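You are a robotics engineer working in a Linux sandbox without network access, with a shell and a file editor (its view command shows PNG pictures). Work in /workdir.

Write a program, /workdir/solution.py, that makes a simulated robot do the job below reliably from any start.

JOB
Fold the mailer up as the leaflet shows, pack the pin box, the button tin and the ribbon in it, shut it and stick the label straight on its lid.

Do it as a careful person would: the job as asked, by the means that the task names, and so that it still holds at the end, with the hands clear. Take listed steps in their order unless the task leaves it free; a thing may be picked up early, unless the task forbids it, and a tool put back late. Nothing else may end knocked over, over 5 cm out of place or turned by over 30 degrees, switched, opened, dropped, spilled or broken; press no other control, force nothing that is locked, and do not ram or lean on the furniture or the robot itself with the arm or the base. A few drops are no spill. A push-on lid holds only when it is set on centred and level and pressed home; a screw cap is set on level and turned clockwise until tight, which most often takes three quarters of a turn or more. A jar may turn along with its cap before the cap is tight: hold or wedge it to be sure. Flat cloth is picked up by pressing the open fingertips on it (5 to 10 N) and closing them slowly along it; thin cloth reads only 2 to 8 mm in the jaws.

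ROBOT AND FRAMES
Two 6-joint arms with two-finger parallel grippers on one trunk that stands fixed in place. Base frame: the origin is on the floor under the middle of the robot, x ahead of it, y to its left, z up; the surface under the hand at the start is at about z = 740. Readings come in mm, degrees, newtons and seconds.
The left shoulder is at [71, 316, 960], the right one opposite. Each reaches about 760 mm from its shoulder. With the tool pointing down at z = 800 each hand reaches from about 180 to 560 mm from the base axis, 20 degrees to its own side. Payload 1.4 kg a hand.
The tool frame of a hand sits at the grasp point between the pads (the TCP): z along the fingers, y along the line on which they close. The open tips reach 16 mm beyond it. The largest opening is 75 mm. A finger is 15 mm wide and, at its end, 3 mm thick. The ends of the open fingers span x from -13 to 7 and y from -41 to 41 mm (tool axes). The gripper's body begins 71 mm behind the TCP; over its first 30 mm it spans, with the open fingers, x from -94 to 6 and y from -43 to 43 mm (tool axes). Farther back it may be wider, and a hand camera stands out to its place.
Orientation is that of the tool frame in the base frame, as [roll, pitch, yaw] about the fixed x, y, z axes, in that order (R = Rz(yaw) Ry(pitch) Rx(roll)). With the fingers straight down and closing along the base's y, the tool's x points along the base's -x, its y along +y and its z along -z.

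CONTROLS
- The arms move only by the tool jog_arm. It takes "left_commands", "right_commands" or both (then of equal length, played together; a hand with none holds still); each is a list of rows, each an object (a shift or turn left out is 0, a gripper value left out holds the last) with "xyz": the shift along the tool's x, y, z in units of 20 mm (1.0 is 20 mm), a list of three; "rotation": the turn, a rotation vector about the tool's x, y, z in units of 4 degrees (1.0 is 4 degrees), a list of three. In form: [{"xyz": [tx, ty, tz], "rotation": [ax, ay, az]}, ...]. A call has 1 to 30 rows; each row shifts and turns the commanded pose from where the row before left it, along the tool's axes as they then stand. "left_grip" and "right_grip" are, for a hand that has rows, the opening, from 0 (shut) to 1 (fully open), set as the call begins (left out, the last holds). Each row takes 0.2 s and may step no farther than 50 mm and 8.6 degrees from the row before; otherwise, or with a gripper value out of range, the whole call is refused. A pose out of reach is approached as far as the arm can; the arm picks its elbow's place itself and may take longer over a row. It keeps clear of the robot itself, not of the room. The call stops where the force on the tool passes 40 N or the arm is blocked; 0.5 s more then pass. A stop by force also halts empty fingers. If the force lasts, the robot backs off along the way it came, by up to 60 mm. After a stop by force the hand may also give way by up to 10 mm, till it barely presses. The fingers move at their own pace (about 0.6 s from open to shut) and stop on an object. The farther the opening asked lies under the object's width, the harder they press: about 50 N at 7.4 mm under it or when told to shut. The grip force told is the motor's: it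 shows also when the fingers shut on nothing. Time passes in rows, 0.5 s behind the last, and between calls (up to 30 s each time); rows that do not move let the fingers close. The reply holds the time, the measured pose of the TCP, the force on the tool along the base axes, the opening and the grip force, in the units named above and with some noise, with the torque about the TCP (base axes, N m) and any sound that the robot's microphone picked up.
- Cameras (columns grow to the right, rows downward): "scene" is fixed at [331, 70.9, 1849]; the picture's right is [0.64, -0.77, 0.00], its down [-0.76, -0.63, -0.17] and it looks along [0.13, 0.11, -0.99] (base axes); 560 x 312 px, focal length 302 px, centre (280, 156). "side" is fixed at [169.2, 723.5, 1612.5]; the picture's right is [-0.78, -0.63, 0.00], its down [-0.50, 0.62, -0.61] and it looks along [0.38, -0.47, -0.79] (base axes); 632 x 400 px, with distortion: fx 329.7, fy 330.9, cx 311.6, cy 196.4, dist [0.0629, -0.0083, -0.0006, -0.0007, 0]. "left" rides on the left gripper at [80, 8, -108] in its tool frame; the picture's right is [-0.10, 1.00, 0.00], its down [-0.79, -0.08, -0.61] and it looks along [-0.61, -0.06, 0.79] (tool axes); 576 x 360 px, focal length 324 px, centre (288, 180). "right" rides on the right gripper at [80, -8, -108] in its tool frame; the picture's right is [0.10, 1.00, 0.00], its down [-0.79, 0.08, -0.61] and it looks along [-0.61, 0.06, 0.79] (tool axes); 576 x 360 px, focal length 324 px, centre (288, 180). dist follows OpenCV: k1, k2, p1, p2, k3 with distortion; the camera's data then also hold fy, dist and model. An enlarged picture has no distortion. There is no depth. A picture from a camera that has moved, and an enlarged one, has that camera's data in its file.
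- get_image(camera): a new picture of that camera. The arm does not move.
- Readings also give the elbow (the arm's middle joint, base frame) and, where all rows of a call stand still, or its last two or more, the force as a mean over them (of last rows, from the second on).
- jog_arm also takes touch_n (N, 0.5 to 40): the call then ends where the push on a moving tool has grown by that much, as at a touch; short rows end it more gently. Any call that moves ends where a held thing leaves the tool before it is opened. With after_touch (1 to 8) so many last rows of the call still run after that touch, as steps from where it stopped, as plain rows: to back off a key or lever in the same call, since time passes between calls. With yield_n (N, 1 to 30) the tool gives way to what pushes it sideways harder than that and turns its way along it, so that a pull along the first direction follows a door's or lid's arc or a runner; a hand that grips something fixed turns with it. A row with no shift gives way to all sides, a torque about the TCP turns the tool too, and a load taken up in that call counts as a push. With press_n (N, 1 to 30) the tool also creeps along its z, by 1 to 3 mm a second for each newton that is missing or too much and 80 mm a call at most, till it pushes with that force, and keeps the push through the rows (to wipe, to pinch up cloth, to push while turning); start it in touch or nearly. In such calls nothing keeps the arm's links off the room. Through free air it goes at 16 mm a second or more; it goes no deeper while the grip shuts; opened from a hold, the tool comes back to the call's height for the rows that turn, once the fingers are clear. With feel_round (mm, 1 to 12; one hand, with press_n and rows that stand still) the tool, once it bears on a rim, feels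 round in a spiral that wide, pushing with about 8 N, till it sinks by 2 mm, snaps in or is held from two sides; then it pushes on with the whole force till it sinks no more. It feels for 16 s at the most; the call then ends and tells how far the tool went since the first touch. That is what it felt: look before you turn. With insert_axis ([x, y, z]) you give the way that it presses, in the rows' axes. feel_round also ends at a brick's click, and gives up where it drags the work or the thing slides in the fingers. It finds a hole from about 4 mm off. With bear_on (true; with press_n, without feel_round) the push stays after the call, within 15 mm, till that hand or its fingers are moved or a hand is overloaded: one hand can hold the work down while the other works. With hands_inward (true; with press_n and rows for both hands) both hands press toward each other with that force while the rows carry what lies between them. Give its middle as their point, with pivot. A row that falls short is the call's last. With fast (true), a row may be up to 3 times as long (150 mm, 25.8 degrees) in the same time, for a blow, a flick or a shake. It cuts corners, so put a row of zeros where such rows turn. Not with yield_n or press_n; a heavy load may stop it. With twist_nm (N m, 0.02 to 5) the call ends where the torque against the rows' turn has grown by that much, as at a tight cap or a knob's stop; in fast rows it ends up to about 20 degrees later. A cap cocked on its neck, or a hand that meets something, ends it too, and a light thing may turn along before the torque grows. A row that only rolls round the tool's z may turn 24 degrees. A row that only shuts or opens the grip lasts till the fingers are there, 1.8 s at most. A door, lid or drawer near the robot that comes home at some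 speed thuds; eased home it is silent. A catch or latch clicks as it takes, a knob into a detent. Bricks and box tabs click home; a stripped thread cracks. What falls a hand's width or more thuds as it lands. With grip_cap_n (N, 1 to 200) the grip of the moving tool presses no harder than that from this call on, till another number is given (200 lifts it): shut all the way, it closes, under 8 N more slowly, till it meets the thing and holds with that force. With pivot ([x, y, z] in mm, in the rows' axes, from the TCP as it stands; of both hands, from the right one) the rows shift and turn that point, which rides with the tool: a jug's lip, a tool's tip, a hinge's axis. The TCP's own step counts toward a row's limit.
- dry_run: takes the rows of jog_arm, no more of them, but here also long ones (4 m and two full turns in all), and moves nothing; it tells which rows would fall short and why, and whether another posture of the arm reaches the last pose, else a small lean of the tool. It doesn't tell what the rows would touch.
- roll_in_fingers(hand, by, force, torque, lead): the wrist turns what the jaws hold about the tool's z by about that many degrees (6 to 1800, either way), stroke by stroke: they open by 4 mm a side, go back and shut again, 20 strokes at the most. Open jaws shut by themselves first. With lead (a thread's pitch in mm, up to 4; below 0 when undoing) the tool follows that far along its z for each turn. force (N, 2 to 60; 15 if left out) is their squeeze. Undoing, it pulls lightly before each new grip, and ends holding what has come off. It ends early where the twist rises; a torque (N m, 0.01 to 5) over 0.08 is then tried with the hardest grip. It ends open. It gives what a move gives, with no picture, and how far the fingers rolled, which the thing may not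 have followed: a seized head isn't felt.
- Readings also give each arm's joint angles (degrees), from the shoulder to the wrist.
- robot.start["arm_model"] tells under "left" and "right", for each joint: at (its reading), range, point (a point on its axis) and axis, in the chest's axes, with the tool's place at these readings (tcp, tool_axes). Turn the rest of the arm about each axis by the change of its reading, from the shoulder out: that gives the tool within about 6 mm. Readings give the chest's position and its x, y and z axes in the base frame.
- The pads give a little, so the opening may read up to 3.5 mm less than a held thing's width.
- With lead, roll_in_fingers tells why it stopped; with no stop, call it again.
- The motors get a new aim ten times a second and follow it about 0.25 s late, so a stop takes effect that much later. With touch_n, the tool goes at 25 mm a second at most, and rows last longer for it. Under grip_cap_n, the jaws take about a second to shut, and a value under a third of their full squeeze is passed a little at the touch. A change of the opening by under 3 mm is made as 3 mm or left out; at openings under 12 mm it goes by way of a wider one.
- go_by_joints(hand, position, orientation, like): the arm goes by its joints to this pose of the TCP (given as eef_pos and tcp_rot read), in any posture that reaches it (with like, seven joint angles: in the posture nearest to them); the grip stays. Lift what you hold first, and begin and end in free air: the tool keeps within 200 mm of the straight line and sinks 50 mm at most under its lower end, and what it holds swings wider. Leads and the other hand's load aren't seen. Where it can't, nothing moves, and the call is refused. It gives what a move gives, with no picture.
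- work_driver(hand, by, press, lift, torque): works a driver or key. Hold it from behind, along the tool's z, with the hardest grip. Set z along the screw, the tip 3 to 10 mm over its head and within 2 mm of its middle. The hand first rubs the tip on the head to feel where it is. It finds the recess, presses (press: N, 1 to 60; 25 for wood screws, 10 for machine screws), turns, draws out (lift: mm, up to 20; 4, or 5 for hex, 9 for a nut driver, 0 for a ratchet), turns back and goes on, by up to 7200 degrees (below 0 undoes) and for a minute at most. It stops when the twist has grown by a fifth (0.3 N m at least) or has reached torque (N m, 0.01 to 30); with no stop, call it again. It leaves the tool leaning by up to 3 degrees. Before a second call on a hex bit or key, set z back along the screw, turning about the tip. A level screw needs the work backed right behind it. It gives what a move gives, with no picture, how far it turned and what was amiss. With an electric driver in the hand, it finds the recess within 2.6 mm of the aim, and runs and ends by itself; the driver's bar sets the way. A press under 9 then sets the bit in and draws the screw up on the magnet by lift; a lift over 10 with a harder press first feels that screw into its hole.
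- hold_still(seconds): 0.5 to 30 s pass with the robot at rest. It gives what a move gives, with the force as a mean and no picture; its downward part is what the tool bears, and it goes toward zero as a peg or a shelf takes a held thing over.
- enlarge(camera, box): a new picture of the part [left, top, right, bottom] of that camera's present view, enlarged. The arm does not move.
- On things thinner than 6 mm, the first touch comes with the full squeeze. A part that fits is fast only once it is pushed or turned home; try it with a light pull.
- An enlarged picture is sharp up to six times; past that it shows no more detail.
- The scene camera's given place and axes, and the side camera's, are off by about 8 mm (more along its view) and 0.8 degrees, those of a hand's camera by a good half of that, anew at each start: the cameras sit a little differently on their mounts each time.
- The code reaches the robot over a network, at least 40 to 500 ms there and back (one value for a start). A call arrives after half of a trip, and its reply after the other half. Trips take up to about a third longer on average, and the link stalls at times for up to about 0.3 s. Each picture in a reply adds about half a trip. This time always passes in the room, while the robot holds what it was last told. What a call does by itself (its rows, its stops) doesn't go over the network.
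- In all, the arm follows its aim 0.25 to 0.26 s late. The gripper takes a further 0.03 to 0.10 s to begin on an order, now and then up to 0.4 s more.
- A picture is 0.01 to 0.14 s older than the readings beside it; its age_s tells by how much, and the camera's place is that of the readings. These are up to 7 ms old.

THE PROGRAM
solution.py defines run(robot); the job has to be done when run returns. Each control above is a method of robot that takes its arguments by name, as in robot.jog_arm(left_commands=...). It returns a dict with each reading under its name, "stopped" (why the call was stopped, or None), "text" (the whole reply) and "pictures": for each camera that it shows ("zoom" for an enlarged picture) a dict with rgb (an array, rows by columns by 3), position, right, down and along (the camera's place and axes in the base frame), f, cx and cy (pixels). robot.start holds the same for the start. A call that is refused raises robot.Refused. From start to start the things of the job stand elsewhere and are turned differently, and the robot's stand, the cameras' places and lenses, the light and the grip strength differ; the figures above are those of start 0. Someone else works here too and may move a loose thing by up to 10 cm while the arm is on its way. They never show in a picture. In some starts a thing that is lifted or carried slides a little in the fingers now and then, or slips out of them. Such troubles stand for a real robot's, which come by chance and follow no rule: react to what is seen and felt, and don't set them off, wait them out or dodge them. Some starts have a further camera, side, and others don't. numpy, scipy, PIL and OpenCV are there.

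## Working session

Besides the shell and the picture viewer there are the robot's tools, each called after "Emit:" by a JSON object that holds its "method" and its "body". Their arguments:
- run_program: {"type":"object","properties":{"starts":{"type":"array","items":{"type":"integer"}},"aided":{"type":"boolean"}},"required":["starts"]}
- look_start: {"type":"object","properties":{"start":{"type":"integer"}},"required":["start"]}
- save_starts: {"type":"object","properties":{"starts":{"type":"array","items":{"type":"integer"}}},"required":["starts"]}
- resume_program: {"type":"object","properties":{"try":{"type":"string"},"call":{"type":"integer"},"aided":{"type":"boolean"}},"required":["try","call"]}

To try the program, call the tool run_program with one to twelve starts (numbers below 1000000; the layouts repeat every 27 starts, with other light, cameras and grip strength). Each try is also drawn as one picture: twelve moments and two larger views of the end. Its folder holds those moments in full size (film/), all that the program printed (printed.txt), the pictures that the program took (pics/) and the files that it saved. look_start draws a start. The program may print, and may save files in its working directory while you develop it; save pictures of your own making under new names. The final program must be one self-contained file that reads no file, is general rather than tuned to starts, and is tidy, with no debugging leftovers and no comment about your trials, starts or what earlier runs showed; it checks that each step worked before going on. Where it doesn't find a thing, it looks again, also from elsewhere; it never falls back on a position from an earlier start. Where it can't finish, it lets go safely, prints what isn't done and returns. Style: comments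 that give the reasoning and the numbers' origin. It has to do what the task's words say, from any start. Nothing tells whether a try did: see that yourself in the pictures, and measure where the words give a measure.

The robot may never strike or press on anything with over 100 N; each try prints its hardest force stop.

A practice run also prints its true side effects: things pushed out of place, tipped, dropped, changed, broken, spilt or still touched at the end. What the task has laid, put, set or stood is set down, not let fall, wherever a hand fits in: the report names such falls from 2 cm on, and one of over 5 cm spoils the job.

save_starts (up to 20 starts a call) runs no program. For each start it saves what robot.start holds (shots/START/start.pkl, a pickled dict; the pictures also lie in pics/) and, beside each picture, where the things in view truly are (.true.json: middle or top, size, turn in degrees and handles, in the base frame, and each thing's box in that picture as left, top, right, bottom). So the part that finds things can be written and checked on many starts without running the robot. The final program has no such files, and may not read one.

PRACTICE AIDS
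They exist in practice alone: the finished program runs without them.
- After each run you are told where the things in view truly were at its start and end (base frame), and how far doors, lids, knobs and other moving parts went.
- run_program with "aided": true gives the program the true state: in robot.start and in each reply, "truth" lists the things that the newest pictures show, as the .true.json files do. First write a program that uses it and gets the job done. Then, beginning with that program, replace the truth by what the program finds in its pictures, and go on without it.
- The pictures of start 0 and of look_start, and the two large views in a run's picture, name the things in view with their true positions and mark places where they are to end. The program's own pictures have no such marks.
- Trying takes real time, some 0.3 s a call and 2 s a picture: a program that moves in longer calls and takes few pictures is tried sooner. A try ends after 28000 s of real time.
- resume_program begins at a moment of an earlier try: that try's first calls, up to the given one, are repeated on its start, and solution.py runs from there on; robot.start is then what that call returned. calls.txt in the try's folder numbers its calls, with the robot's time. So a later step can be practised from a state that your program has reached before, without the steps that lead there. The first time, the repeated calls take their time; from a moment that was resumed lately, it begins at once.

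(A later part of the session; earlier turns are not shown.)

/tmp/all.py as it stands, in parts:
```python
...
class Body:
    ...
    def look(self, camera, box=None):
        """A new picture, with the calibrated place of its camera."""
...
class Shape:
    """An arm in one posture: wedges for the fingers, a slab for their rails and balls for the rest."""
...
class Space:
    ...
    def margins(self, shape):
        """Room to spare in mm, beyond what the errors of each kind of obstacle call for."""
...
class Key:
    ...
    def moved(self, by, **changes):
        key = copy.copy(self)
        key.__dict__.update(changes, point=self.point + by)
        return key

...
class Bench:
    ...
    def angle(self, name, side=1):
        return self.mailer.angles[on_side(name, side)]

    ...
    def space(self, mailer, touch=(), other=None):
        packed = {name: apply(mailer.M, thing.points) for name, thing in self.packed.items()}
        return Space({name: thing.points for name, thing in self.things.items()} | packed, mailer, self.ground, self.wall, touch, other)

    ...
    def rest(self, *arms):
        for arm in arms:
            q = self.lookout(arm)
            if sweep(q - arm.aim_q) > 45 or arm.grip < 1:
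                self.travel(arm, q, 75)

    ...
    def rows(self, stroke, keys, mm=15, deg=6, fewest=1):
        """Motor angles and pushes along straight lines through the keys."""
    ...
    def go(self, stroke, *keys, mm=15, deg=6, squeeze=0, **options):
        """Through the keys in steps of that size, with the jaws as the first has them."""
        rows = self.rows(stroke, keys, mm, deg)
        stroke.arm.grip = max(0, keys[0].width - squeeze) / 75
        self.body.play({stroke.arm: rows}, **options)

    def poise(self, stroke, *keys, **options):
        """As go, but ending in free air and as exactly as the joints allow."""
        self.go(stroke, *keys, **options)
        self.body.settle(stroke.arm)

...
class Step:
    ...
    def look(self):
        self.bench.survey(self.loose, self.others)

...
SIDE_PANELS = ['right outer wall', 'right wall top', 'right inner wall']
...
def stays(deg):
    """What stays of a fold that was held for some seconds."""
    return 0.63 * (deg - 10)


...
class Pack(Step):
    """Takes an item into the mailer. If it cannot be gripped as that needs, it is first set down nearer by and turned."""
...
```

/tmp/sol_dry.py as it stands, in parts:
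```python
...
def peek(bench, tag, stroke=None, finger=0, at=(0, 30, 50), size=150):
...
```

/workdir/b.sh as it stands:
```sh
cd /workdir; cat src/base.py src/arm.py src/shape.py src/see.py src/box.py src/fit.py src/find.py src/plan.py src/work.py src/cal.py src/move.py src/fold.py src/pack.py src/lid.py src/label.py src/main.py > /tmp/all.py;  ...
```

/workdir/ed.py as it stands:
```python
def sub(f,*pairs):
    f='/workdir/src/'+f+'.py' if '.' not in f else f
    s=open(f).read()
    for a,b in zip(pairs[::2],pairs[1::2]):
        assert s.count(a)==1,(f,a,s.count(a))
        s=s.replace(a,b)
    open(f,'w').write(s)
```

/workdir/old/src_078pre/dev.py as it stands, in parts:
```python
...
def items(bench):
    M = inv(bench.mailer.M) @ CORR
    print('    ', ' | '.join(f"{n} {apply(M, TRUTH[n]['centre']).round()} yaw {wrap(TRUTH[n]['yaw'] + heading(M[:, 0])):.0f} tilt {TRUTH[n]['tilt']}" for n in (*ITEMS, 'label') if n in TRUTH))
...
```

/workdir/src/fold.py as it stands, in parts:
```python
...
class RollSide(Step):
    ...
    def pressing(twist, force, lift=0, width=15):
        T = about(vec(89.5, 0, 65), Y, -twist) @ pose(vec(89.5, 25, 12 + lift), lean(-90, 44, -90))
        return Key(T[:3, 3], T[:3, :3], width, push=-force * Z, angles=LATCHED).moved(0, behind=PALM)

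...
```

```bash
cd /workdir && PYTHONPATH=. python3 - <<'EOF'
from ed import sub
sub('fold', """            peek(bench, f'{force}', stroke) #dev
            bench.go(stroke, pressing(4, 0), pressing(0, 0, 4))
""", """            peek(bench, f'{force}', stroke) #dev
            if 'click' in bench.body.heard:     # the tab catches with the wall top still 10 degrees aslant, and friction keeps it so
                bench.go(stroke, *[pressing(twist, 21) for twist in (2, 9, 2, 9) for _ in range(3)], deg=2)
                peek(bench, 'level', stroke) #dev
            bench.go(stroke, pressing(4, 0), pressing(0, 0, 4))
""", "(90, 80, 100, 90, 90, 90, 90)", "[90] * 7")
EOF
grep -n "^LATCHED" src/fold.py; sed -n '1,/^class FoldEar/p' src/fold.py
```

```text
310:LATCHED = dict(zip(SIDE_PANELS + ['right front ear', 'right back ear', 'front wall', 'back wall'], [90] * 7))


# ---------------------------------------------------------------------------------------------- folding

SIDE_PANELS = ['right outer wall', 'right wall top', 'right inner wall']
FARTHEST = 160          # a wall stays upright only if bent to its crease's end at 150 degrees; the hand leads by 10
SETTING = 6             # seconds till a fold has set as far as it will
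SPRING = 0.025          # N mm with which a crease pushes back, per mm of its length and degree past where it rests


def finger_toward(R, direction):
    return int(np.sign(R[:, 1] @ direction))


class Crease:
    """A panel's crease in a stroke's frame, at the place `along` it (u or v of the flat blank).

    A finger that comes from the side reaches `depth` mm past the panel's side edge."""

    def __init__(self, mailer, name, side, along, depth=0):
        panel, flip = PANELS[on_side(name, side)], vec(side, 1, 1)
        F = inv(mailer.M) @ mailer.frames[panel.parent]
        self.name, self.rest, self.spring, self.depth = name, mailer.angles[on_side(name, side)], SPRING * panel.length, depth
        self.point = flip * apply(F, panel.hinge + flip * np.abs(panel.axis) * along)
        self.flat, self.up = flip * (F[:3, :3] @ panel.out), flip * F[:3, 2]

    def outward(self, deg):
        return cos(deg) * self.flat + sin(deg) * self.up

    def standoff(self, deg, R):
        """From the middle of the card to between the tips of shut fingers that touch it."""
        x, y, z = self.outward(deg + 90) @ R
        return CARD / 2 + max(max(6 * x, np.interp(back, FINGER_BACK, FINGER_HEEL) * x) + np.interp(back, FINGER_BACK, FINGER_THICK) * abs(y) - back * z
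                              for back in (0, self.depth))

    def key(self, deg, radius, R, lean_on=0.0):
        """Shut fingers hold the panel at this angle. A crease gives way by half of what it is bent beyond 10 degrees."""
        force = self.spring * max(0, deg - max(self.rest, (deg - 10) / 2)) / radius
        point = self.point + radius * self.outward(deg) - self.standoff(deg, R) * self.outward(deg + 90)
        return Key(point, R, 0, 0, force * (self.outward(deg + 90) - lean_on * self.outward(deg)), {self.name: max(deg, self.rest)})

    def polar(self, point, R):
        """Angle of the panel and radius that fingertips at point stand for."""
        a, b = (point - self.point) @ self.flat, (point - self.point) @ self.up
        deg, radius = wrap(heading((a, b)) - 90) + 90, np.hypot(a, b)
        return deg + np.degrees(self.standoff(deg + 8, R) / radius), radius

    def urge(self, bench, stroke, key, deg):
        """From this key, push harder in small steps till the fingertips have the panel at deg, and let it set."""
        for _ in range(7):
            bench.follow_holder()
            short = deg - self.polar(bench.fingertip(stroke), key.R)[0]
            if not 2 < short < 50:
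                break
            key = key.moved(0, push=key.push + np.clip(short / 12, 0.25, 0.8) * self.outward(deg + 80))
            bench.go(stroke, key, key)
        bench.body.wait(SETTING)
        peek(bench, f'{_} est {deg - short:.0f}', stroke) #dev


def stays(deg):
    """What stays of a fold that was held for some seconds."""
    return 0.63 * (deg - 10)


class LiftEdge(Step):
    """Lift the edge of a small flat panel off the table, where nothing can get under it.

    One fingertip presses on the card behind the crease and the other stands on the table at the edge. The jaws close,
    but not so far that the first could slide over the crease, and the hand tips about it. A third of that stays."""

    def __init__(self, bench, name, v, side):
        super().__init__(bench, 'lift the ' + on_side(name, side))
        self.name, self.v, self.side, self.loose = name, v, side, [on_side(name, side)]
        self.edge = PANELS[name].shape[:, 0].max()
        self.length = self.edge - PANELS[name].at
        self.span = min(self.length + 10, 64)

    def done(self):
        return lifted(self.bench, self.name, self.side)

    def plan(self, bench):
        def make(deg, tilt):
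            R = turn(Y, 3) @ lean(-90, tilt, -90)
            pivot, inner = vec(self.edge - self.span, self.v, CARD + 6 * sin(abs(tilt))), finger_toward(R, -X)
            down = Key(pivot - 7 * X, R, self.span + 11, inner)
            tipped = [Key(pivot - 2 * X, turn(Y, -a) @ R, self.span, inner, -20 * Z, {self.name: a}) for a in np.linspace(0, deg, 4)]
            return [down.moved(45 * Z), down.moved(5 * Z), down.moved(0, push=-3 * Z)] + tipped + [tipped[-1].back(25).moved(25 * Z, width=75)]

        ranges = dict(deg=around(60 if self.length < 50 else 50, 7, 3, 0, 2), tilt=around(0, 8, 1, 3, 1.5))
        return bench.plan(variants(bench.body.arms, make, [self.name], self.side, **ranges))

    def do(self, stroke):
        bench, (_, near, down, *tipped, away) = self.bench, stroke.keys
        bench.begin(stroke)
        bench.poise(stroke, near)
        bench.go(stroke, down, mm=2)
        bench.go(stroke, *[tipped[0].moved(0, push=down.push)] * 2, grip_cap_n=13)
        bench.go(stroke, tipped[0])
        bench.go(stroke, tipped[0], *tipped, deg=12, mm=40, squeeze=self.span - self.length + 5, fast=True)
        peek(bench, 'tipped', stroke, down.finger) #dev
        bench.go(stroke, tipped[-1].moved(0, width=75, push=0 * Z), away, grip_cap_n=200)
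        bench.expect({self.name: 20}, stroke.side)


def lifted(bench, name, side):
    """Is the panel's free edge high enough for a fingertip to get under it?"""
    name = on_side(name, side)
    edge = PANELS[name].shape[side * PANELS[name].shape[:, 0] > np.abs(PANELS[name].shape[:, 0]).max() - 1].mean(0)
    return apply(bench.mailer.frames[name], edge)[2] > TABLE + 10


def by_ear(name, deg, ear_deg, slant, camera):
    """The jaws hold a wall's ear, coming from slant degrees above the ear's own direction."""
    f, ear = PANELS[name].out[1], 'right ' + name.replace('wall', 'ear')
    angles = {'floor': 0, name: deg, ear: ear_deg}
    F = about(PANELS[name].hinge, PANELS[name].axis, deg) @ about(PANELS[ear].hinge, PANELS[ear].axis, ear_deg)
    return Key(apply(F, (110, f * 85, CARD / 2)), F[:3, :3] @ axes(-way(f * slant), camera * f * way(f * slant - 90)), CARD,
               push=-np.interp(deg, [100, 130, 155], [4, 7, 11]) * Z, angles=angles)


def wall_stroke(bench, name, arm, slant, camera, spare):
    """How far one grip can take a wall. The ear's crease is a free joint on the way: bend it as the arm needs."""
    touch = [name, 'right ' + name.replace('wall', 'ear')]
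    rest, ear_rest = (bench.angle(part, arm.side) for part in touch)
    rest -= bench.angle('floor')            # a tipped floor comes down as the back wall is lifted

    def opened(held, lying):
        """Turned as they will hold the ear, but centred on it as it lies, and the lower finger above the table."""
        key, card = (by_ear(name, *degs, slant, camera) for degs in (held, lying))
        key = card.moved(15 * (key.R - card.R)[:, 2], R=key.R, width=48, push=0 * Z)
        key.point[2] = max(key.point[2], np.clip(0.35 * card.point[2], 1.5, 8) + np.abs(key.R[2, :2]) @ (6, 27))
        return [key.moved(42 * turn(PANELS[name].axis, lying[0]) @ vec(cos(lying[1]), 0, sin(lying[1]))), key]

    def fits(*keys, touch=touch):
        return bench.examine(Stroke(arm, arm.side, lambda: keys, {}, 0, touch), spare) >= spare

    grips = [((late / 7) ** 1.5 + abs(bent) / 15, rest + late, ear_rest + bent) for late in (0, 6, 12, 18) for bent in (0, 12, -12, 24, -24)]
    for cost, deg, ear_deg in sorted(grips):
        # Only where the wall still lies flat may the lower finger wedge the ear up on its way in.
        if fits(by_ear(name, deg, ear_deg, slant, camera)) and fits(*opened((deg, ear_deg), (rest, ear_rest)), touch=touch if rest < 15 else ()):
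            break
    else:
        return None

    def trace(path, end, wish):
        for deg in np.linspace(path[0][0], end, int(abs(end - path[0][0]) / 9) + 2)[1:]:
            # Past upright the ear's lower edge meets the flat side wall unless the ear is bent back.
            most = np.interp(deg, [85, 100, 126, 155], [65, 14, -2, -48])
            steps = sorted(path[-1][1] + vec(0, 7, -7, 14, -14, 20, -20), key=lambda ear_deg: abs(ear_deg - min(most - 4, wish(deg))))
            ear_deg = next((e for e in steps if -70 < e < most and fits(by_ear(name, deg, e, slant, camera))), None)
            if ear_deg is None:
                break
            path.append((deg, ear_deg))
        return path

    path = trace([(deg, ear_deg)], FARTHEST, lambda deg: np.interp(deg, [90, 155], [ear_rest, -52]))
    top, ear_top = path[-1]
    if stays(top) < min(rest + 6, 88):
        return None
    # The blank is so light that it swings about the jaws wherever they hold the ear at another angle than it has set to.
    sprung = ear_rest + 0.63 * (ear_top - ear_rest - np.clip(ear_top - ear_rest, -20, 20))
    home = trace([path[-1]], stays(top), lambda deg: np.interp(deg, [stays(top), top], [sprung, ear_top]))
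    if home[-1][0] > stays(top) + 10:
        return None
    out, swing = PANELS[name].out[1], home[-1][1] - sprung
    cost += np.interp(top, [40, 110, FARTHEST], [22, 12.5, 0]) + max(0, abs(swing) - 8) / 4
    cost += bumping(bench, vec(95 * arm.side, 49 * out, 0), arm.side * out * vec(6, 12, 18, -swing / 2, -swing))
    keys = opened(path[0], (rest, ear_rest)) + [by_ear(name, *step, slant, camera) for step in path + home] + opened(home[-1], home[-1])[::-1]
    stroke = Stroke(arm, arm.side, lambda: keys, {}, cost, touch) #dev
    stroke.info = slant, camera, np.array(path + home)[[0, len(path), -1]].T.round(), round(swing); return stroke #dev
    return Stroke(arm, arm.side, lambda: keys, {}, cost, touch)


def bumping(bench, pivot, swings):
    """The cost of the blank's nearing the things beside it, as it swings by these angles about a point of its own."""
    room, card, pivot = bench.clearance(), bench.mailer.points(PANELS), apply(bench.mailer.M, pivot)
    return sum(np.interp(room(apply(about(pivot, Z, deg), card)), [6, 16], [3, 0]) for deg in swings)


class FoldWall(Step):
    """The jaws take a wall by an ear and turn it about its crease, which needs no second hand, but several grips."""
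    tries, folds = 10, 0

    def __init__(self, bench, name, wish, enough):
        super().__init__(bench, 'fold up the ' + name)
        self.name, self.ear, self.wish, self.enough = name, 'right ' + name.replace('wall', 'ear'), wish, enough
        self.lifts = {side: LiftEdge(bench, self.ear, 75 * PANELS[name].out[1], side) for side in (1, -1)}
        self.loose = [name, self.ear, on_side(self.ear, -1), 'back wall', 'lid']

    def done(self):
        return self.bench.angle(self.name) - self.bench.angle('floor') >= max(self.enough, self.wish - 2 * max(0, self.folds - 1))

    def plan(self, bench):
        """Where the better ear still lies flat, the stroke that lifts it."""
        plans = []
        for arm in bench.body.arms:
            ready = bench if lifted(bench, self.ear, arm.side) else bench.supposing(angles={on_side(self.ear, arm.side): 20})
            for spare in (3, -2):       # a place to move the blank to has to leave room for the errors of that move
                plan = ready.plan(filter(None, [wall_stroke(ready, self.name, arm, slant, camera, spare) for slant in range(0, 66, 8) for camera in (1, -1)]))
                if plan is not NO_PLAN or ready is not self.bench:
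                    break
            if ready is not bench:
                score, *lift = self.lifts[arm.side].plan(bench)
                plan = (3 + score + min(plan[0], 40), *lift) if lift else NO_PLAN
            plans.append(plan)
        return best_of(plans)

    def do(self, stroke):
        bench, keys = self.bench, stroke.keys
        if not lifted(bench, self.ear, stroke.side):
            return self.lifts[stroke.side].do(stroke)
        top = int(np.argmax([key.angles[self.name] for key in keys]))
        bench.begin(stroke)
        bench.poise(stroke, keys[1], mm=6)
        bench.pinch(stroke, keys[2].moved(0, push=-Z))
        bench.go(stroke, *keys[2:top + 1], squeeze=CARD)
        bench.body.wait(SETTING)
        peek(bench, 'held', stroke) #dev
        bench.go(stroke, *keys[top:-2], squeeze=CARD)
        bench.go(stroke, keys[-2], *keys[-2:])
        bench.expect({**keys[-1].angles, self.name: min(90, stays(keys[top].angles[self.name]))}, stroke.side)
        self.folds += 1


class FoldEar(Step):
```

```bash
cd /workdir && ./lf 098_start348 "== fold up the back wall #0" "== lift" | grep -v "scene 0\.\|^ \[" | cut -c1-140 | head -50
```

```text
== fold up the back wall #0 call 90
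 * 36 right -1 {deg: 60, tilt: 8} reach:-1
 <112> 0.57 at [292 14] -67 | lbe=28(25)
== fold up the back wall #1 call 112
 * 26 left -1 (24, 1, ([[6, 32, 14], [28, 28, 28]]), 0) table:6 card:6
 <133> 0.45 at [287 5] -68 | tip=10 B=10 lbe=28
== fold up the back wall #2 call 133
 * 24 left -1 (16, 1, ([[6, 32, 14], [28, 21, 28]]), 0) trunk:9 aimtrunk:6
 <154> 0.46 at [289 -1] -67 | tip=11 F=4(1) B=11 lbe=28
== fold up the back wall #3 call 154
 here 26 free 21 best 21 after 0
 * 26 left -1 (24, 1, ([[6, 32, 14], [28, 28, 28]]), 0) table:7 card:6
 <175> 0.45 at [288 -7] -67 | tip=11 F=5(1) B=11 lbe=28
== fold up the back wall #4 call 175
 here 27 free 21 best 21 after 0
 * move [290 29] -84 x1 left 1 {u: -124, toward: 180, tilt: 0} aimtrunk:4
 * move [290 29] -84 x1 right 1 {u: 124, toward: -20, tilt: 30} things:7
 <209> 0.43 at [290 20] -79 | tip=10 F=3 B=11 lbe=28
 * 22 left -1 (16, 1, ([[7, 58, 30], [28, 28, 28]]), 0) 
 <228> 0.51 at [294 9] -77 | B=26 lbe=27
== fold up the back wall #5 call 228
 * 23 left -1 (24, 1, ([[27, 71, 39], [27, 27, 27]]), 0) card:3
 <249> 0.50 at [296 5] -76 | B=34 lbe=27
== fold up the back wall #6 call 249
 * 22 left -1 (24, 1, ([[35, 79, 44], [27, 27, 27]]), 0) reach:8 trunk:10 table:7 card:4 aimtrunk:2 aim:10
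 <269> 0.50 at [296 5] -76 | B=39 lbe=27
== fold up the back wall #7 call 269
 * 17 left -1 (56, -1, ([[40, 126,73], [3, -18,-4]]), -15) reach:2 table:2 things:9 aimtrunk:10 aim:4
 <285> 0.54 at [292 3] -76 | B=68 lbe=-4
== lift the right inner wall #0 call 286
```

```bash
cd /workdir && PYTHONPATH=. python3 - <<'EOF'
from ed import sub
sub('fold', "    if stays(top) < min(rest + 6, 88):", "    if stays(top) < min(bench.angle(name) + 6, 88):", "tries, folds = 10, 0", "tries, folds = 14, 0",
"""LATCHED = dict(zip(SIDE_PANELS + ['right front ear', 'right back ear', 'front wall', 'back wall'], [90] * 7))""",
"""LATCHED = dict.fromkeys(SIDE_PANELS + ['right front ear', 'right back ear', 'front wall', 'back wall'], 90)""")
EOF
X='[lr][fb]e|[LR][OTI]|F|B' ./lf 098_start348 "== pack the pin box #0" "== pack the button" | cut -c1-150 | head -60
```

```text
== pack the pin box #0 call 1042
 (1043) button tin scene 0.67 at [263 359 748] by [0 0 0] err [1 1 ] -0.0
 (1045) pin box scene 0.80 at [340 352 748] by [0 0 0] err [0 -0] -0.1
 (1046) ribbon scene 0.83 at [417 346 748] by [-1 -0 0 ] err [0 -0] 0.0
 * 2 left 1 {place: [51, -1], tilt: 0, roll: 0} card:3
 * 0 left 1 {turned: 0, tilt: 34} 
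 (1054) pin box left 0.84 at [342 355 748] by [-2 2 0 ] err [2 2] -0.1
 [1079] down [49 0 12] tip [49 0 12] w 35 f [1 1 -4 ]: | M 0 0 0 @ [390 55]
 <1085> 0.37 at [390 55] -100 |
 (1086) button tin scene 0.67 at [262 359 748] by [-0 0 0 ] err [0 1 ] -0.0
 (1087) ribbon scene 0.83 at [417 346 748] by [0 0 0 ] err [0 -0] 0.0
 (1090) pin box left 0.66 at [378 7 743] by [2 -1 -2] err [-0 0] -0.0
== pack the button tin #0 call 1091
```

```bash
cd /workdir && X='[lr][fb]e|[LR][OTI]|F|B' ./lf 098_start348 "== pack the ribbon #0" "== fold the right lid" | cut -c1-170 | head -70
```

```text
== pack the ribbon #0 call 1139
 * 12 left 1 {place: [-46, -11], tilt: 0, roll: 3} things:-2 card:-0
 * 0 left 1 {turned: 90, tilt: 31} 
 (1147) ribbon left 0.75 at [419 343 748] by [1 -3 0 ] err [2 -4] 0.0
 [1167] down [-45 -10 11] tip [-46 -11 10] w 47 f [-0 0 -1]: | M 0 -1 0 @ [391 54]
 (1170)
 <1173> -0.41 at [344 285] -157 | tip=0(5)
 <1178> 0.49 at [326 293] -167 | tip=5
 (1179) ribbon scene 0.09 at [400 125 740] by [24 -9 0 ] err [40 -184] -0.0
 (1179) ribbon scene 0.02 at [372 119 740] by [15 17 0 ] err [12 -189] -0.0
 (1181) ribbon scene 0.66 at [363 310 743] by [1 0 0 ] err [2 1] 0.0
 (1184) ribbon left 0.67 at [361 310 743] by [1 -0 0 ] err [1 1] 0.0
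 (1187) button tin left 0.59 at [311 264 743] by [26 4 0 ] err [2 -3] 0.0
 (1190) pin box left 0.27 at [276 271 743] by [-15 1 94] err [8 12] 89.3
 (1192) pin box left 0.63 at [269 259 743] by [-1 -0 0 ] err [1 0] 0.7
== pack the pin box #0 call 1193
 (1195) board scene 0.38 at [344 347 740] by [0 0 0] err [5 -5] -0.0
 here inf free 13 best 13 after 0
 * move [417 121] -97 x0 right 1 {u: 45, slant: 45} reach:7 trunk:5
 TROUBLE the right jaws missed the card @make_room>move_toward>__enter__>gripped>pinch self.pinch(stroke, shut)
 <1216> 0.53 at [328 291] -167 | tip=5
 (1219) ribbon left 0.66 at [362 309 743] by [0 -0 0 ] err [1 1] 0.0
 (1221) board scene 0.38 at [344 347 740] by [0 -0 0 ] err [5 -5] -0.0
== pack the pin box #1 call 1221
 (1222) board scene 0.38 at [344 347 740] by [0 0 0] err [5 -5] 0.2
 here inf free 12 best 12 after 0
 * move [420 130] -91 x0 right 1 {u: 35, slant: 45} reach:6
 TROUBLE the right jaws missed the card @make_room>move_toward>__enter__>gripped>pinch self.pinch(stroke, shut)
 <1243> 0.51 at [337 289] -164 | tip=5
 (1246) ribbon left 0.66 at [372 309 743] by [-1 0 0 ] err [2 1 ] 0.0
 (1248) board scene 0.36 at [344 347 740] by [0 0 -0] err [4 -5] -0.4
== pack the pin box #2 call 1248
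 (1249) board scene 0.35 at [344 347 740] by [0 0 0] err [4 -5] -0.2
 here inf free 14 best 14 after 0
 * move [434 132] -97 x0 right 1 {u: 55, slant: 45} 
 [1262] held [55 49 147] tip [52 49 149] w 2 f [0 0 -0]: LID=3 | M 0 -2 -0 tilt 3 @ [337 289]
 <1270> 0.40 at [396 186] -119 |
 * move [434 132] -97 x1 right 1 {u: 55, tilt: 26} 
 [1283] held [55 -49 40] tip [55 -50 39 ] w 2 f [0 0 -0 ]: | M 0 0 0 @ [396 186]
 <1291> 0.32 at [427 134] -96 |
 * 7 right 1 {tilt: 5, roll: -5} card:-1
 * 7 left -1 {v: -20, toward: -24, tilt: 45} 
 [1302] holds [88 -20 66] tip [90 -19 66] w 0 f [-0 0 -8]: | M 0 -0 0 @ [427 134]
 <1319> 0.32 at [428 133] -96 |
 (1322) ribbon left 0.66 at [416 173 743] by [1 -6 0 ] err [0 -1] 0.0
 (1325) pin box left 0.59 at [421 80 743] by [0 -2 -1] err [0 -0] -0.5
== pack the ribbon #0 call 1325
 * 3 right 1 {tilt: 5, roll: 0} reach:10 card:3
 * 3 left -1 {v: -20, toward: -24, tilt: 45} 
 [1339] holds [88 -20 66] tip [87 -21 67] w 0 f [0 0 -7]: | M 0 -0 0 @ [428 133]
 <1356> 0.31 at [427 133] -96 |
 (1359) pin box left 0.57 at [421 80 743] by [0 -0 1 ] err [0 -0] 0.6
 (1362) ribbon left 0.66 at [424 182 743] by [-2 -2 0 ] err [1 1] 0.0
== fold the right lid wing #0 call 1362
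```

```bash
cd /workdir && grep -n -A4 "\[1167\]" runs/098_start348/log.txt | cut -c1-250; sed -n '1160,1175p' runs/098_start348/calls.txt | cut -c1-220; cat pv; ls runs/098_start348/pics | tail -3
```

```text
350:  [1167] down [-45.3 -10.   11.5] tip [-46.4 -11.2  10.6] w 47.1 f [-0.1  0.3 -1.3]: F=90 B=89 lfe=89 lbe=89 LO=90 LT=80 RI=100 LI=99 | M 0.7 -1.4 0.3 @ [391.  54.] heard: click
351-   (1170) heard: thud, thud
352-  <1173> -0.41 at [344. 285.] -157 err -17.1 6.3 10.8 | tip=0(5) F=90 B=89 rfe=90 lfe=90 rbe=90 lbe=90 RO=90 LO=90 RT=80 LT=80 RI=100 LI=100
353-  <1178> 0.49 at [326. 293.] -167 err -1.6 -3.3 1.1 | tip=5 F=92 B=90 rfe=90 lfe=90 rbe=90 lbe=90 RO=89 LO=89 RT=80 LT=80 RI=100 LI=100
354-  (1179) ribbon scene 0.09 at [400. 125. 740.] by [24.4 -9.4  0. ] err [  40.  -184.2] -0.0
1160 2250.3 s jog_arm
1161 2251.3 s jog_arm
1162 2252.5 s jog_arm
1163 2253.5 s jog_arm
1164 2254.6 s jog_arm
1165 2255.6 s jog_arm
1166 2257.5 s jog_arm
1167 2257.7 s enlarge
1168 2260.6 s jog_arm
1169 2265.2 s jog_arm
1170 2269.7 s jog_arm
1171 2269.9 s enlarge
1172 2270.1 s enlarge
1173 2270.2 s enlarge
1174 2273.8 s jog_arm
1175 2276.1 s jog_arm
#!/usr/bin/env python3
# pv cols scale RUN/call ...   (pictures of those calls -> m1.png; for resumed runs counts from the end)
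import sys,glob,os,subprocess
fs=[]
for a in sys.argv[3:]:
    r,n=a.split('/'); calls=[int(l.split()[0]) for l in open(f'runs/{r}/calls.txt') if l.split()[-1] in ('enlarge','get_image')]
    pics=sorted(glob.glob(f'runs/{r}/pics/*.png'),key=lambda f:int(os.path.basename(f).split('_')[0]))
    fs.append(pics[calls.index(int(n))-len(calls)])
if os.path.exists('m1.png'): os.remove('m1.png')
subprocess.run(['python3','mont.py','m1.png',*sys.argv[1:3],*fs])
986_zoom.png
995_zoom.json
995_zoom.png
```

```bash
cd /workdir && ./pv 2 1 098_start348/1167 098_start348/1171 098_start348/1176 098_start348/1177
```

```text
(no output)
```

View /workdir/m1.png

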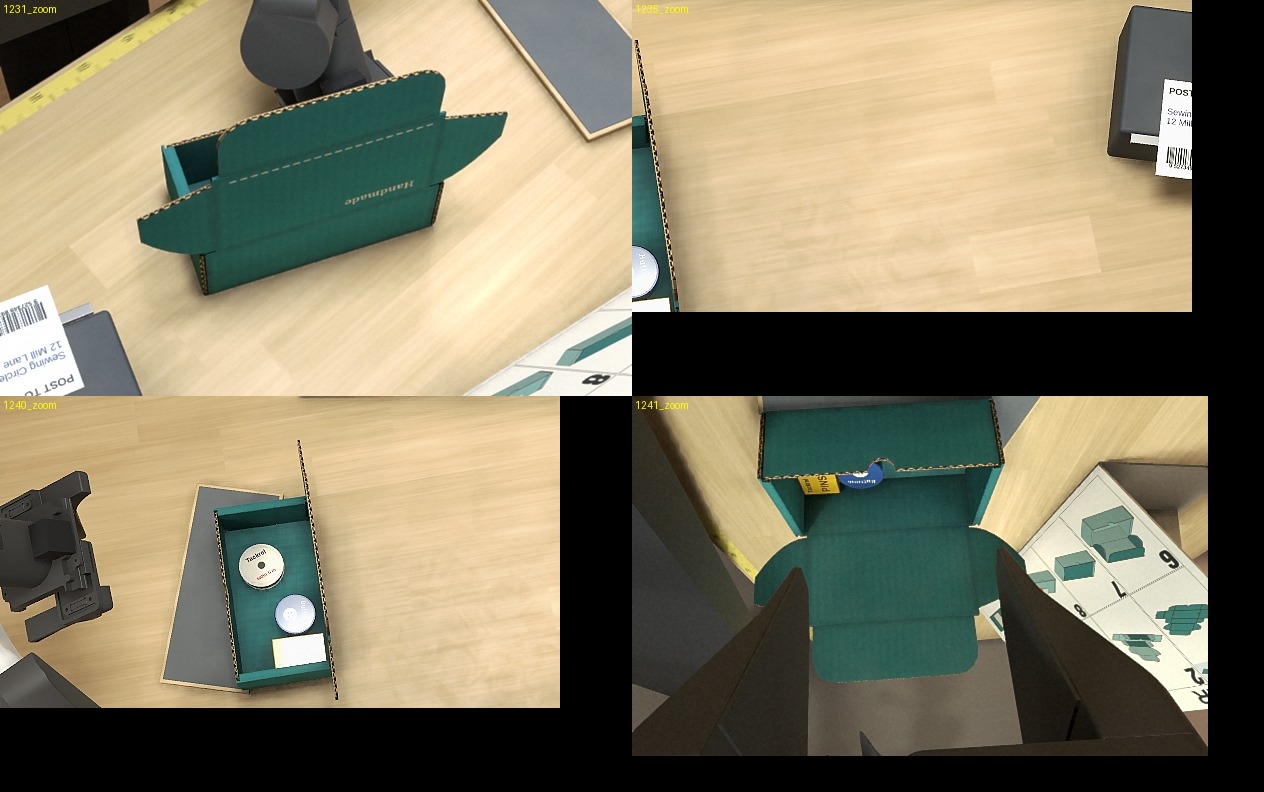

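```bash
cd /workdir && cat src/shape.py src/plan.py
```

```text
# ---------------------------------------------------------------------------------------------- room that an arm takes
# Measured from pictures of one hand taken by the other. Tool axes, from the fingertips, in mm.

FINGER_BACK = vec(0, 24, 44, 55, 68)        # distance behind the tip,
FINGER_HEEL = vec(-6, -26, -48, -62, -94)   # where its sloping edge lies there (the straight one is at x = 6),
FINGER_THICK = vec(3, 6.5, 12, 16, 22)      # and how thick it is
PALM = 79                                   # the fingers' carriers bridge the jaws this far behind the tips
PLATE = np.array([[x, y, z] for x in (-94, -44, 6) for y in (-43, 0, 43) for z in (-87, -104)])
LENS = vec(85, 0, -133)
AXLE = vec(-44, 0, -133)                    # the last joint's axis, where the camera's stalk sits on it
WRIST = vec(-44, 0, -182)


def outside(*beyond):
    """Distance from a solid, given how far points lie beyond each of its faces; below zero inside."""
    b = np.array(beyond)
    return np.sqrt((np.maximum(b, 0) ** 2).sum(0)) + np.minimum(b.max(0), 0)


class Shape:
    """An arm in one posture: wedges for the fingers, a slab for their rails and balls for the rest."""

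    def __init__(self, arm, q, width):
        T, _, joint = arm.chain.joints(q + arm.bend(q))
        joint = apply(arm.base, joint)
        self.T, self.width, self.shoulder = arm.base @ T @ pose(TIP * Z), width, joint[0]
        lens, axle, wrist = apply(self.T, [LENS - 8 * arm.side * Y, AXLE, WRIST])
        runs = [(lens, lens, 1, 17), (axle, lens, 8, 7), (axle, wrist, 3, 33), (joint[4], 1.35 * joint[4] - 0.35 * wrist, 2, 39),
                (joint[3], joint[3], 1, 44), (joint[3], joint[2], 7, 36), (joint[2], joint[1], 5, 42)]
        runs += [(self.T[:3, 3], apply(self.T, arm.load * Z), 3, 30)] if arm.load else []
        self.balls = np.vstack([np.linspace(a, b, n) for a, b, n, _ in runs])
        self.radii = np.concatenate([np.full(n, r) for _, _, n, r in runs])

    def corners(self):
        fingers = [np.c_[x + 0 * FINGER_BACK, s * (self.width / 2 + FINGER_THICK), -FINGER_BACK] for x in (FINGER_HEEL, 6) for s in (1, -1)]
        return apply(self.T, np.vstack(fingers + [PLATE]))

    def from_fingers(self, pts):
        x, y, z = apply(inv(self.T), pts).T
        y = np.abs(y) - self.width / 2
        return outside(np.maximum(-y, y - np.interp(-z, FINGER_BACK, FINGER_THICK)), np.maximum(z, -87 - z),
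                       np.maximum(x - 6, 0.65 * (np.interp(-z, FINGER_BACK, FINGER_HEEL) - x)))

    def from_rest(self, pts):
        x, y, z = apply(inv(self.T), pts).T
        balls = np.sqrt(np.maximum((pts ** 2).sum(1)[:, None] + (self.balls ** 2).sum(1) - 2 * pts @ self.balls.T, 0)) - self.radii
        return np.minimum(outside(np.abs(x + 44) - 50, np.abs(y) - 43, np.abs(z + 95.5) - 8.5), balls.min(1))

    def points(self):
        corners = self.corners()
        return np.vstack([corners, self.balls]), np.r_[np.zeros(len(corners)), self.radii]

    def from_arm(self, other):
        return min((np.minimum(a.from_fingers(pts), a.from_rest(pts)) - radii).min()
                   for a, (pts, radii) in ((self, other.points()), (other, self.points())))

    def from_trunk(self):
        """From the trunk's front and top, as dry runs tell them, and with the hand from the arms' bases and what is between."""
        pts, radii = self.points()
        x, y, z = pts[:, 0] - self.shoulder[0], np.abs(pts[:, 1]) - abs(self.shoulder[1]), pts[:, 2]
        bases = np.minimum(outside(np.hypot(x, y) - 70, z - 1030), outside(x, y)) - radii
        return min((outside(pts[:, 0] - 170, z - 865) - radii).min(), bases[:-12].min())

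    def hides(self, point, eye):
        sight = np.linspace(point, eye, 60)
        return min(self.from_fingers(sight).min(), self.from_rest(sight).min()) < 45


# ---------------------------------------------------------------------------------------------- keeping clear

class Thing:
    """A block, or a round thing, that stands at the pose T of its foot. The arms keep berth mm away from it."""

    def __init__(self, T, size, berth=10):
        self.T, self.size, self.berth = T, vec(*size), berth
        half = np.maximum(self.size / 2 + berth - 10, 1)
        grid = np.array(list(itertools.product(*[np.linspace(-1, 1, min(int(h / 7) + 2, 15)) for h in half])))
        grid = grid[np.abs(grid).max(1) == 1]
        if size[0] == size[1]:
            grid[:, :2] /= np.maximum(1, np.linalg.norm(grid[:, :2], axis=1, keepdims=True))
        self.points = apply(T, grid * half + self.size / 2 * Z)


class Space:
    """What one arm has to keep clear of: things {name: points}, the mailer and the other arm.

    Its fingers, but nothing else of it, may meet what is named in touch."""

    def __init__(self, things, mailer, ground, wall, touch, other):
        self.ground, self.wall, self.other = ground, wall, other
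        self.things = np.vstack([np.empty((0, 3))] + [pts for name, pts in things.items() if name not in touch])
        # Card that lies flat counts as table.
        self.card, self.touched = (pts[pts[:, 2] > TABLE + 5] for pts in map(mailer.points, (set(PANELS) - set(touch), set(PANELS) & set(touch))))
        self.touched = np.vstack([self.touched] + [pts for name, pts in things.items() if name in touch])

    def margins(self, shape):
        """Room to spare in mm, beyond what the errors of each kind of obstacle call for."""
        pts, radii = shape.points()
        behind = (shape.T[:3, 3] - pts) @ shape.T[:3, 2]
        out = {'trunk': 2 * (shape.from_trunk() - 8), 'table': (pts[:, 2] - radii - self.ground + np.interp(behind, [0, 70], [12, -3])).min(),
               'wall': (pts[:, 1] - radii).min() - self.wall + 10}
        if self.other:
            out['arm'] = shape.from_arm(self.other) - 8
        if len(self.things):
            out['things'] = min(shape.from_fingers(self.things).min(), shape.from_rest(self.things).min()) - 10
        if len(self.card):
            out['card'] = min(shape.from_fingers(self.card).min() - 1, shape.from_rest(self.card).min() - 4)
        if len(self.touched):
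            out['touched'] = shape.from_rest(self.touched).min() - 2
        return out

    def route(self, arm, goal, widths, blocked):
        """Motor angles from the arm's aim to the goal, around the blocked ones: two random trees are grown till they meet."""
        start, rng = arm.aim_q, np.random.default_rng(0)

        def spare_at(q):
            return min(self.margins(Shape(arm, q, widths[int(sweep(q - start) > sweep(q - goal))])).values())

        ends = [(q, min(spare_at(q), WIDE_BERTH) - 2) for q in (start, goal)]

        def free(a, b):
            n = int(sweep(b - a) / 12) + 1
            for i in rng.permutation(n):
                q = a + (b - a) * (i + 1) / n
                if spare_at(q) < min([WIDE_BERTH] + [spare + 0.08 * sweep(q - end) for end, spare in ends]) or any(
                        sweep(q - bad) < min(150, 0.8 * sweep(start - bad), 0.8 * sweep(goal - bad)) for bad in blocked):
                    return False
            return True

        trees, way = ([[start]], [[goal]]), [start, goal] if free(start, goal) else None
        for attempt in range(1500):
            if way:
                break
            mine, theirs = trees[attempt % 2], trees[1 - attempt % 2]
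            # Less of the second and third joints lifts the hand, and above the work there is mostly room.
            wish = start + (goal - start) * rng.uniform() + rng.normal(vec(0, -12, -8, 0, 0, 0), vec(20, 15, 20, 25, 25, 30))
            wish = np.clip(wish, arm.chain.lo + 4, arm.chain.hi - 4)
            branch = min(mine, key=lambda b: sweep(wish - b[-1]))
            q = branch[-1] + (wish - branch[-1]) * min(1, rng.uniform(30, 160) / sweep(wish - branch[-1]))
            if free(branch[-1], q):
                mine.append(branch + [q])
                link = min(theirs, key=lambda b: sweep(q - b[-1]))
                if free(q, link[-1]):
                    way = (mine[-1] + link[::-1])[::-1 if attempt % 2 else 1]
        if not way:
            raise Trouble(f'the {arm.name} arm finds no clear way')
        rows, i = [], 0
        while i < len(way) - 1:
            j = next(j for j in range(len(way) - 1, i, -1) if j == i + 1 or free(way[i], way[j]))
            n = int(max(sweep(way[j] - way[i]) / 36, np.abs(way[j] - way[i])[[0, 3, 4, 5]].sum() / 9)) + 1
            rows += list(np.linspace(way[i], way[j], n + 1)[1:])
            i = j
        return rows


WIDE_BERTH = 20


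def sweep(dq):
    """About how far the hand moves, in mm, when the joints turn by dq."""
    return np.linalg.norm(dq * vec(7, 7, 6, 4.5, 3.3, 2.2))
```

```bash
cd /workdir && grep "SAVED k15" runs/098_start348/log.txt; cat > exp.py <<'EOF'
STOP = 16
RESUME='098_start348/k15.pkl'
def set_down(self, put):
    bench, keys = self.bench, put.keys
    for key in keys[1:3]:
        bench.poise(put, key, squeeze=75)
    bench.go(put, *[keys[3].moved(-2 * Z, push=-1.5 * Z)] * 2, mm=6, squeeze=75)
    peek(bench, f'down {keys[3].point}', put) #dev
    bench.go(put, *[keys[4].moved(-2 * Z, push=-1.5 * Z)] * 3, *keys[5:])
    peek(bench, f'out {keys[-1].point}', put, size=200)
    bench.body.look('right')
    play = bench.body.play
    def slow(paths, **o):
        (arm, rows), = paths.items()
        for i in range(0, len(rows), 3):
            play({arm: rows[i:i + 3]}, **o)
            m = bench.space(bench.mailer).margins(Shape(arm, arm.q, arm.width))
            peek(bench, f'row {i} card {m["card"]:.0f}', put, size=250)
    bench.body.play = slow
    bench.rest(put.arm)
    del bench.body.play
Pack.set_down = set_down
EOF
sh b.sh
```

```text
SAVED k15 call 1139
```

Emit:
{"method": "resume_program", "body": {"try": "098_start348", "call": 1139, "aided": true}}

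```text
start 348: the program ran to its end; ended at 2298 s after 73 calls; force stops 0; side effects: none; picture: runs/100_start348/film.png
truly, at the start (base frame, mm): mailer middle [293.0, 13.0, 741.0], turned -67.0 degrees; pin box middle [345.0, 350.0, 756.0], turned -89.0 degrees; mailer inside top [297.0, 14.0, 743.0], turned -67.0 degrees; button tin middle [267.0, 356.0, 756.0], turned -107.0 degrees; ribbon middle [422.0, 343.0, 756.0], turned -75.0 degrees; label middle [438.0, -186.0, 815.0], turned -95.0 degrees; parts board middle [345.0, 350.0, 744.0], turned -95.0 degrees; mailer front wall middle [221.0, -18.0, 741.0], turned to 0.0 degrees (shut 90.0, open 0.0); mailer right front ear middle [265.0, -120.0, 741.0], turned to -0.0 degrees (shut 90.0, open 0.0); mailer right outer wall middle [342.0, -102.0, 741.0], turned to -0.0 degrees (shut 90.0, open 0.0); mailer left inner wall middle [219.0, 188.0, 741.0], turned to -0.0 degrees (shut 90.0, open 0.0); mailer left lid wing middle [398.0, 170.0, 741.0], turned to 0.0 degrees (shut 90.0, open 0.0); mailer back wall middle [367.0, 44.0, 741.0], turned to -0.0 degrees (shut 90.0, open 0.0); mailer left back ear middle [322.0, 146.0, 741.0], turned to 0.0 degrees (shut 90.0, open 0.0); mailer right wall top middle [355.0, -133.0, 741.0], turned to -0.0 degrees (shut 90.0, open 0.0); mailer left wall top middle [232.0, 158.0, 741.0], turned to -0.0 degrees (shut 90.0, open 0.0)
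truly, at the end (base frame, mm): mailer middle [393.0, 49.0, 741.0], turned -100.0 degrees; pin box middle [382.0, 1.0, 751.0], turned 163.0 degrees; mailer inside top [397.0, 48.0, 743.0], turned -100.0 degrees; button tin middle [409.0, 50.0, 751.0], turned 166.0 degrees; ribbon middle [388.0, 100.0, 751.0], turned 8.0 degrees; label middle [438.0, -186.0, 815.0], turned -95.0 degrees; mailer right lid wing middle [425.0, -62.0, 850.0], turned to 1.1 degrees (shut 90.0, open 0.0); mailer right wall top middle [378.0, -40.0, 803.0], turned to 79.4 degrees (shut 90.0, open 0.0); mailer tuck flap middle [444.0, 40.0, 924.0], turned to 0.1 degrees (shut 90.0, open 0.0); mailer lid middle [443.0, 41.0, 850.0], turned to -0.2 degrees (shut 90.0, open 0.0); mailer right front ear middle [351.0, -35.0, 770.0], turned to 89.4 degrees (shut 90.0, open 0.0); mailer right inner wall middle [379.0, -36.0, 774.0], turned to 99.9 degrees (shut 90.0, open 0.0); mailer right outer wall middle [378.0, -43.0, 772.0], turned to 89.6 degrees (shut 90.0, open 0.0); mailer right back ear middle [406.0, -45.0, 771.0], turned to 89.4 degrees (shut 90.0, open 0.0); mailer front wall middle [345.0, 57.0, 772.0], turned to 90.2 degrees (shut 90.0, open 0.0); mailer back wall middle [442.0, 41.0, 772.0], turned to 89.4 degrees (shut 90.0, open 0.0)
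truly, parts that move: mailer front wall turns from 90 (shut) to 0 (open) degrees: 0 at the start, 0 to 123.9 on the way, 90.2 at the end; mailer right front ear turns from 90 (shut) to 0 (open) degrees: -0 at the start, -0.5 to 140 on the way, 89.4 at the end; mailer right outer wall turns from 90 (shut) to 0 (open) degrees: -0 at the start, -0.1 to 90.5 on the way, 89.6 at the end; mailer left inner wall turns from 90 (shut) to 0 (open) degrees: -0 at the start, -0 to 134.7 on the way, 98.9 at the end; mailer left lid wing turns from 90 (shut) to 0 (open) degrees: 0 at the start, 0 to 1.4 on the way, 1.2 at the end; mailer back wall turns from 90 (shut) to 0 (open) degrees: -0 at the start, -0 to 147.9 on the way, 89.4 at the end; mailer left back ear turns from 90 (shut) to 0 (open) degrees: 0 at the start, -45.2 to 139.5 on the way, 89.4 at the end; mailer right wall top turns from 90 (shut) to 0 (open) degrees: -0 at the start, -1.1 to 81.5 on the way, 79.4 at the end
Done: the mailer is folded, packed, shut and labelled.
```

```bash
cd /workdir && ./rl 100 | sed 's/ @.*//; s/F=[0-9]* B=[0-9]* //; s/[LR][TI]=[0-9]* //g' | cut -c1-150
```

```text
== pack the ribbon #0 call 1140 real 2343 cpu 2
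 * 12.8 left 1 {place: [-46, -11], tilt: 0, roll: 3} things:-2 card:-0
 * 0.0 left 1 {turned: 90, tilt: 31} 
 (1148) ribbon left 0.75 at [419. 344. 748.] by [ 1.3 -2. 0. ] err [ 2.3 -3.3] 0.0
 <1161> 0.38 at [391. 54.] -100 err -0.3 0.1 -0.0 
 [1168] down [-45.3 -10. 11.5] tip [-46.3 -12.6 13.9] w 46.9 f [-0.2 1.5 -3.4]: | M 0.2 -0.9 0.3
 [1170] out [-39.4 -28.9 99.2] tip [-40.3 -28.9 97.5] w 54.1 f [-0.1 -0.7 1.7]: | M 2.3 -0.1 0.5
 [1173] row 0 card 21 tip [-73.5 -33.2 105.4] w 54.1 f [-0.1 -0.5 1.3]: | M 2.3 -0.1 0.5
 [1175] row 3 card 23 tip [-107.2 -36.4 114.4] w 54.1 f [ 0.2 -0.6 1.5]: | M 2.3 -0.1 0.5
 [1177] row 6 card 34 tip [-136.8 -43.7 121.7] w 54.1 f [ 0.1 -1. 3.2]: | M 2.3 -0.1 0.5
 [1179] row 9 card 58 tip [-163.6 -52.7 131.9] w 54.1 f [ 0.3 -0.6 2.3]: F=90 | M 2.2 -0.2 0.5
 [1181] row 12 card 81 tip [-187.5 -61. 141.9] w 54.1 f [ 0.2 -0.3 1.5]: F=90 | M 2.2 -0.2 0.5
 [1183] row 15 card 97 tip [-209.2 -69.7 154.1] w 54.1 f [ 0.1 -0. 0. ]: F=90 | M 2.2 -0.2 0.5
 [1185] row 18 card 103 tip [-216.6 -73.3 158. ] w 54.1 f [ 0.1 -0.1 0.2]: F=90 | M 2.2 -0.2 0.5
 [1187] row 0 card 121 tip [-234.8 -84. 167.6] w 75.0 f [ 0.1 -0.2 1.3]: F=90 | M 2.2 -0.2 0.5
 [1189] row 3 card 140 tip [-249.9 -92.8 180.7] w 75.0 f [ 0.1 0.2 -0.8]: F=90 | M 2.2 -0.2 0.5
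 [1191] row 6 card 161 tip [-262.6 -101.8 192.3] w 75.0 f [ 0.2 -0.2 0.7]: | M 2.1 -0.4 0.4
 [1193] row 9 card 184 tip [-272. -109.7 207.3] w 75.0 f [0.2 0. 0.1]: | M 2.1 -0.4 0.4
 [1195] row 12 card 210 tip [-281.2 -117.1 222.9] w 75.0 f [ 0.4 0.4 -0.9]: | M 2.1 -0.4 0.4
 [1197] row 15 card 234 tip [-289.7 -121.6 240.2] w 75.0 f [ 0.4 0. -0.3]: | M 2.1 -0.4 0.4
 [1199] row 18 card 243 tip [-291.6 -123.6 247.8] w 75.0 f [ 0.5 0.6 -1. ]: | M 2.1 -0.4 0.4
 <1202> 0.33 at [391. 52.] -99 err -0.2 0.3 -0.1 | LI=100
 (1205) ribbon left 0.66 at [384. 101. 743.] by [-0.5 3.7 0. ] err [-0.9 -1.6] 0.0
 (1208) button tin left 0.65 at [405. 52. 743.] by [0.7 0.5 0. ] err [-0.8 -0.8] -0.0
 (1211) pin box left 0.66 at [378. 4. 743.] by [ 0.5 -1.2 -1. ] err [-2. 0.1] -0.5
Done: the mailer is folded, packed, shut and labelled.
```

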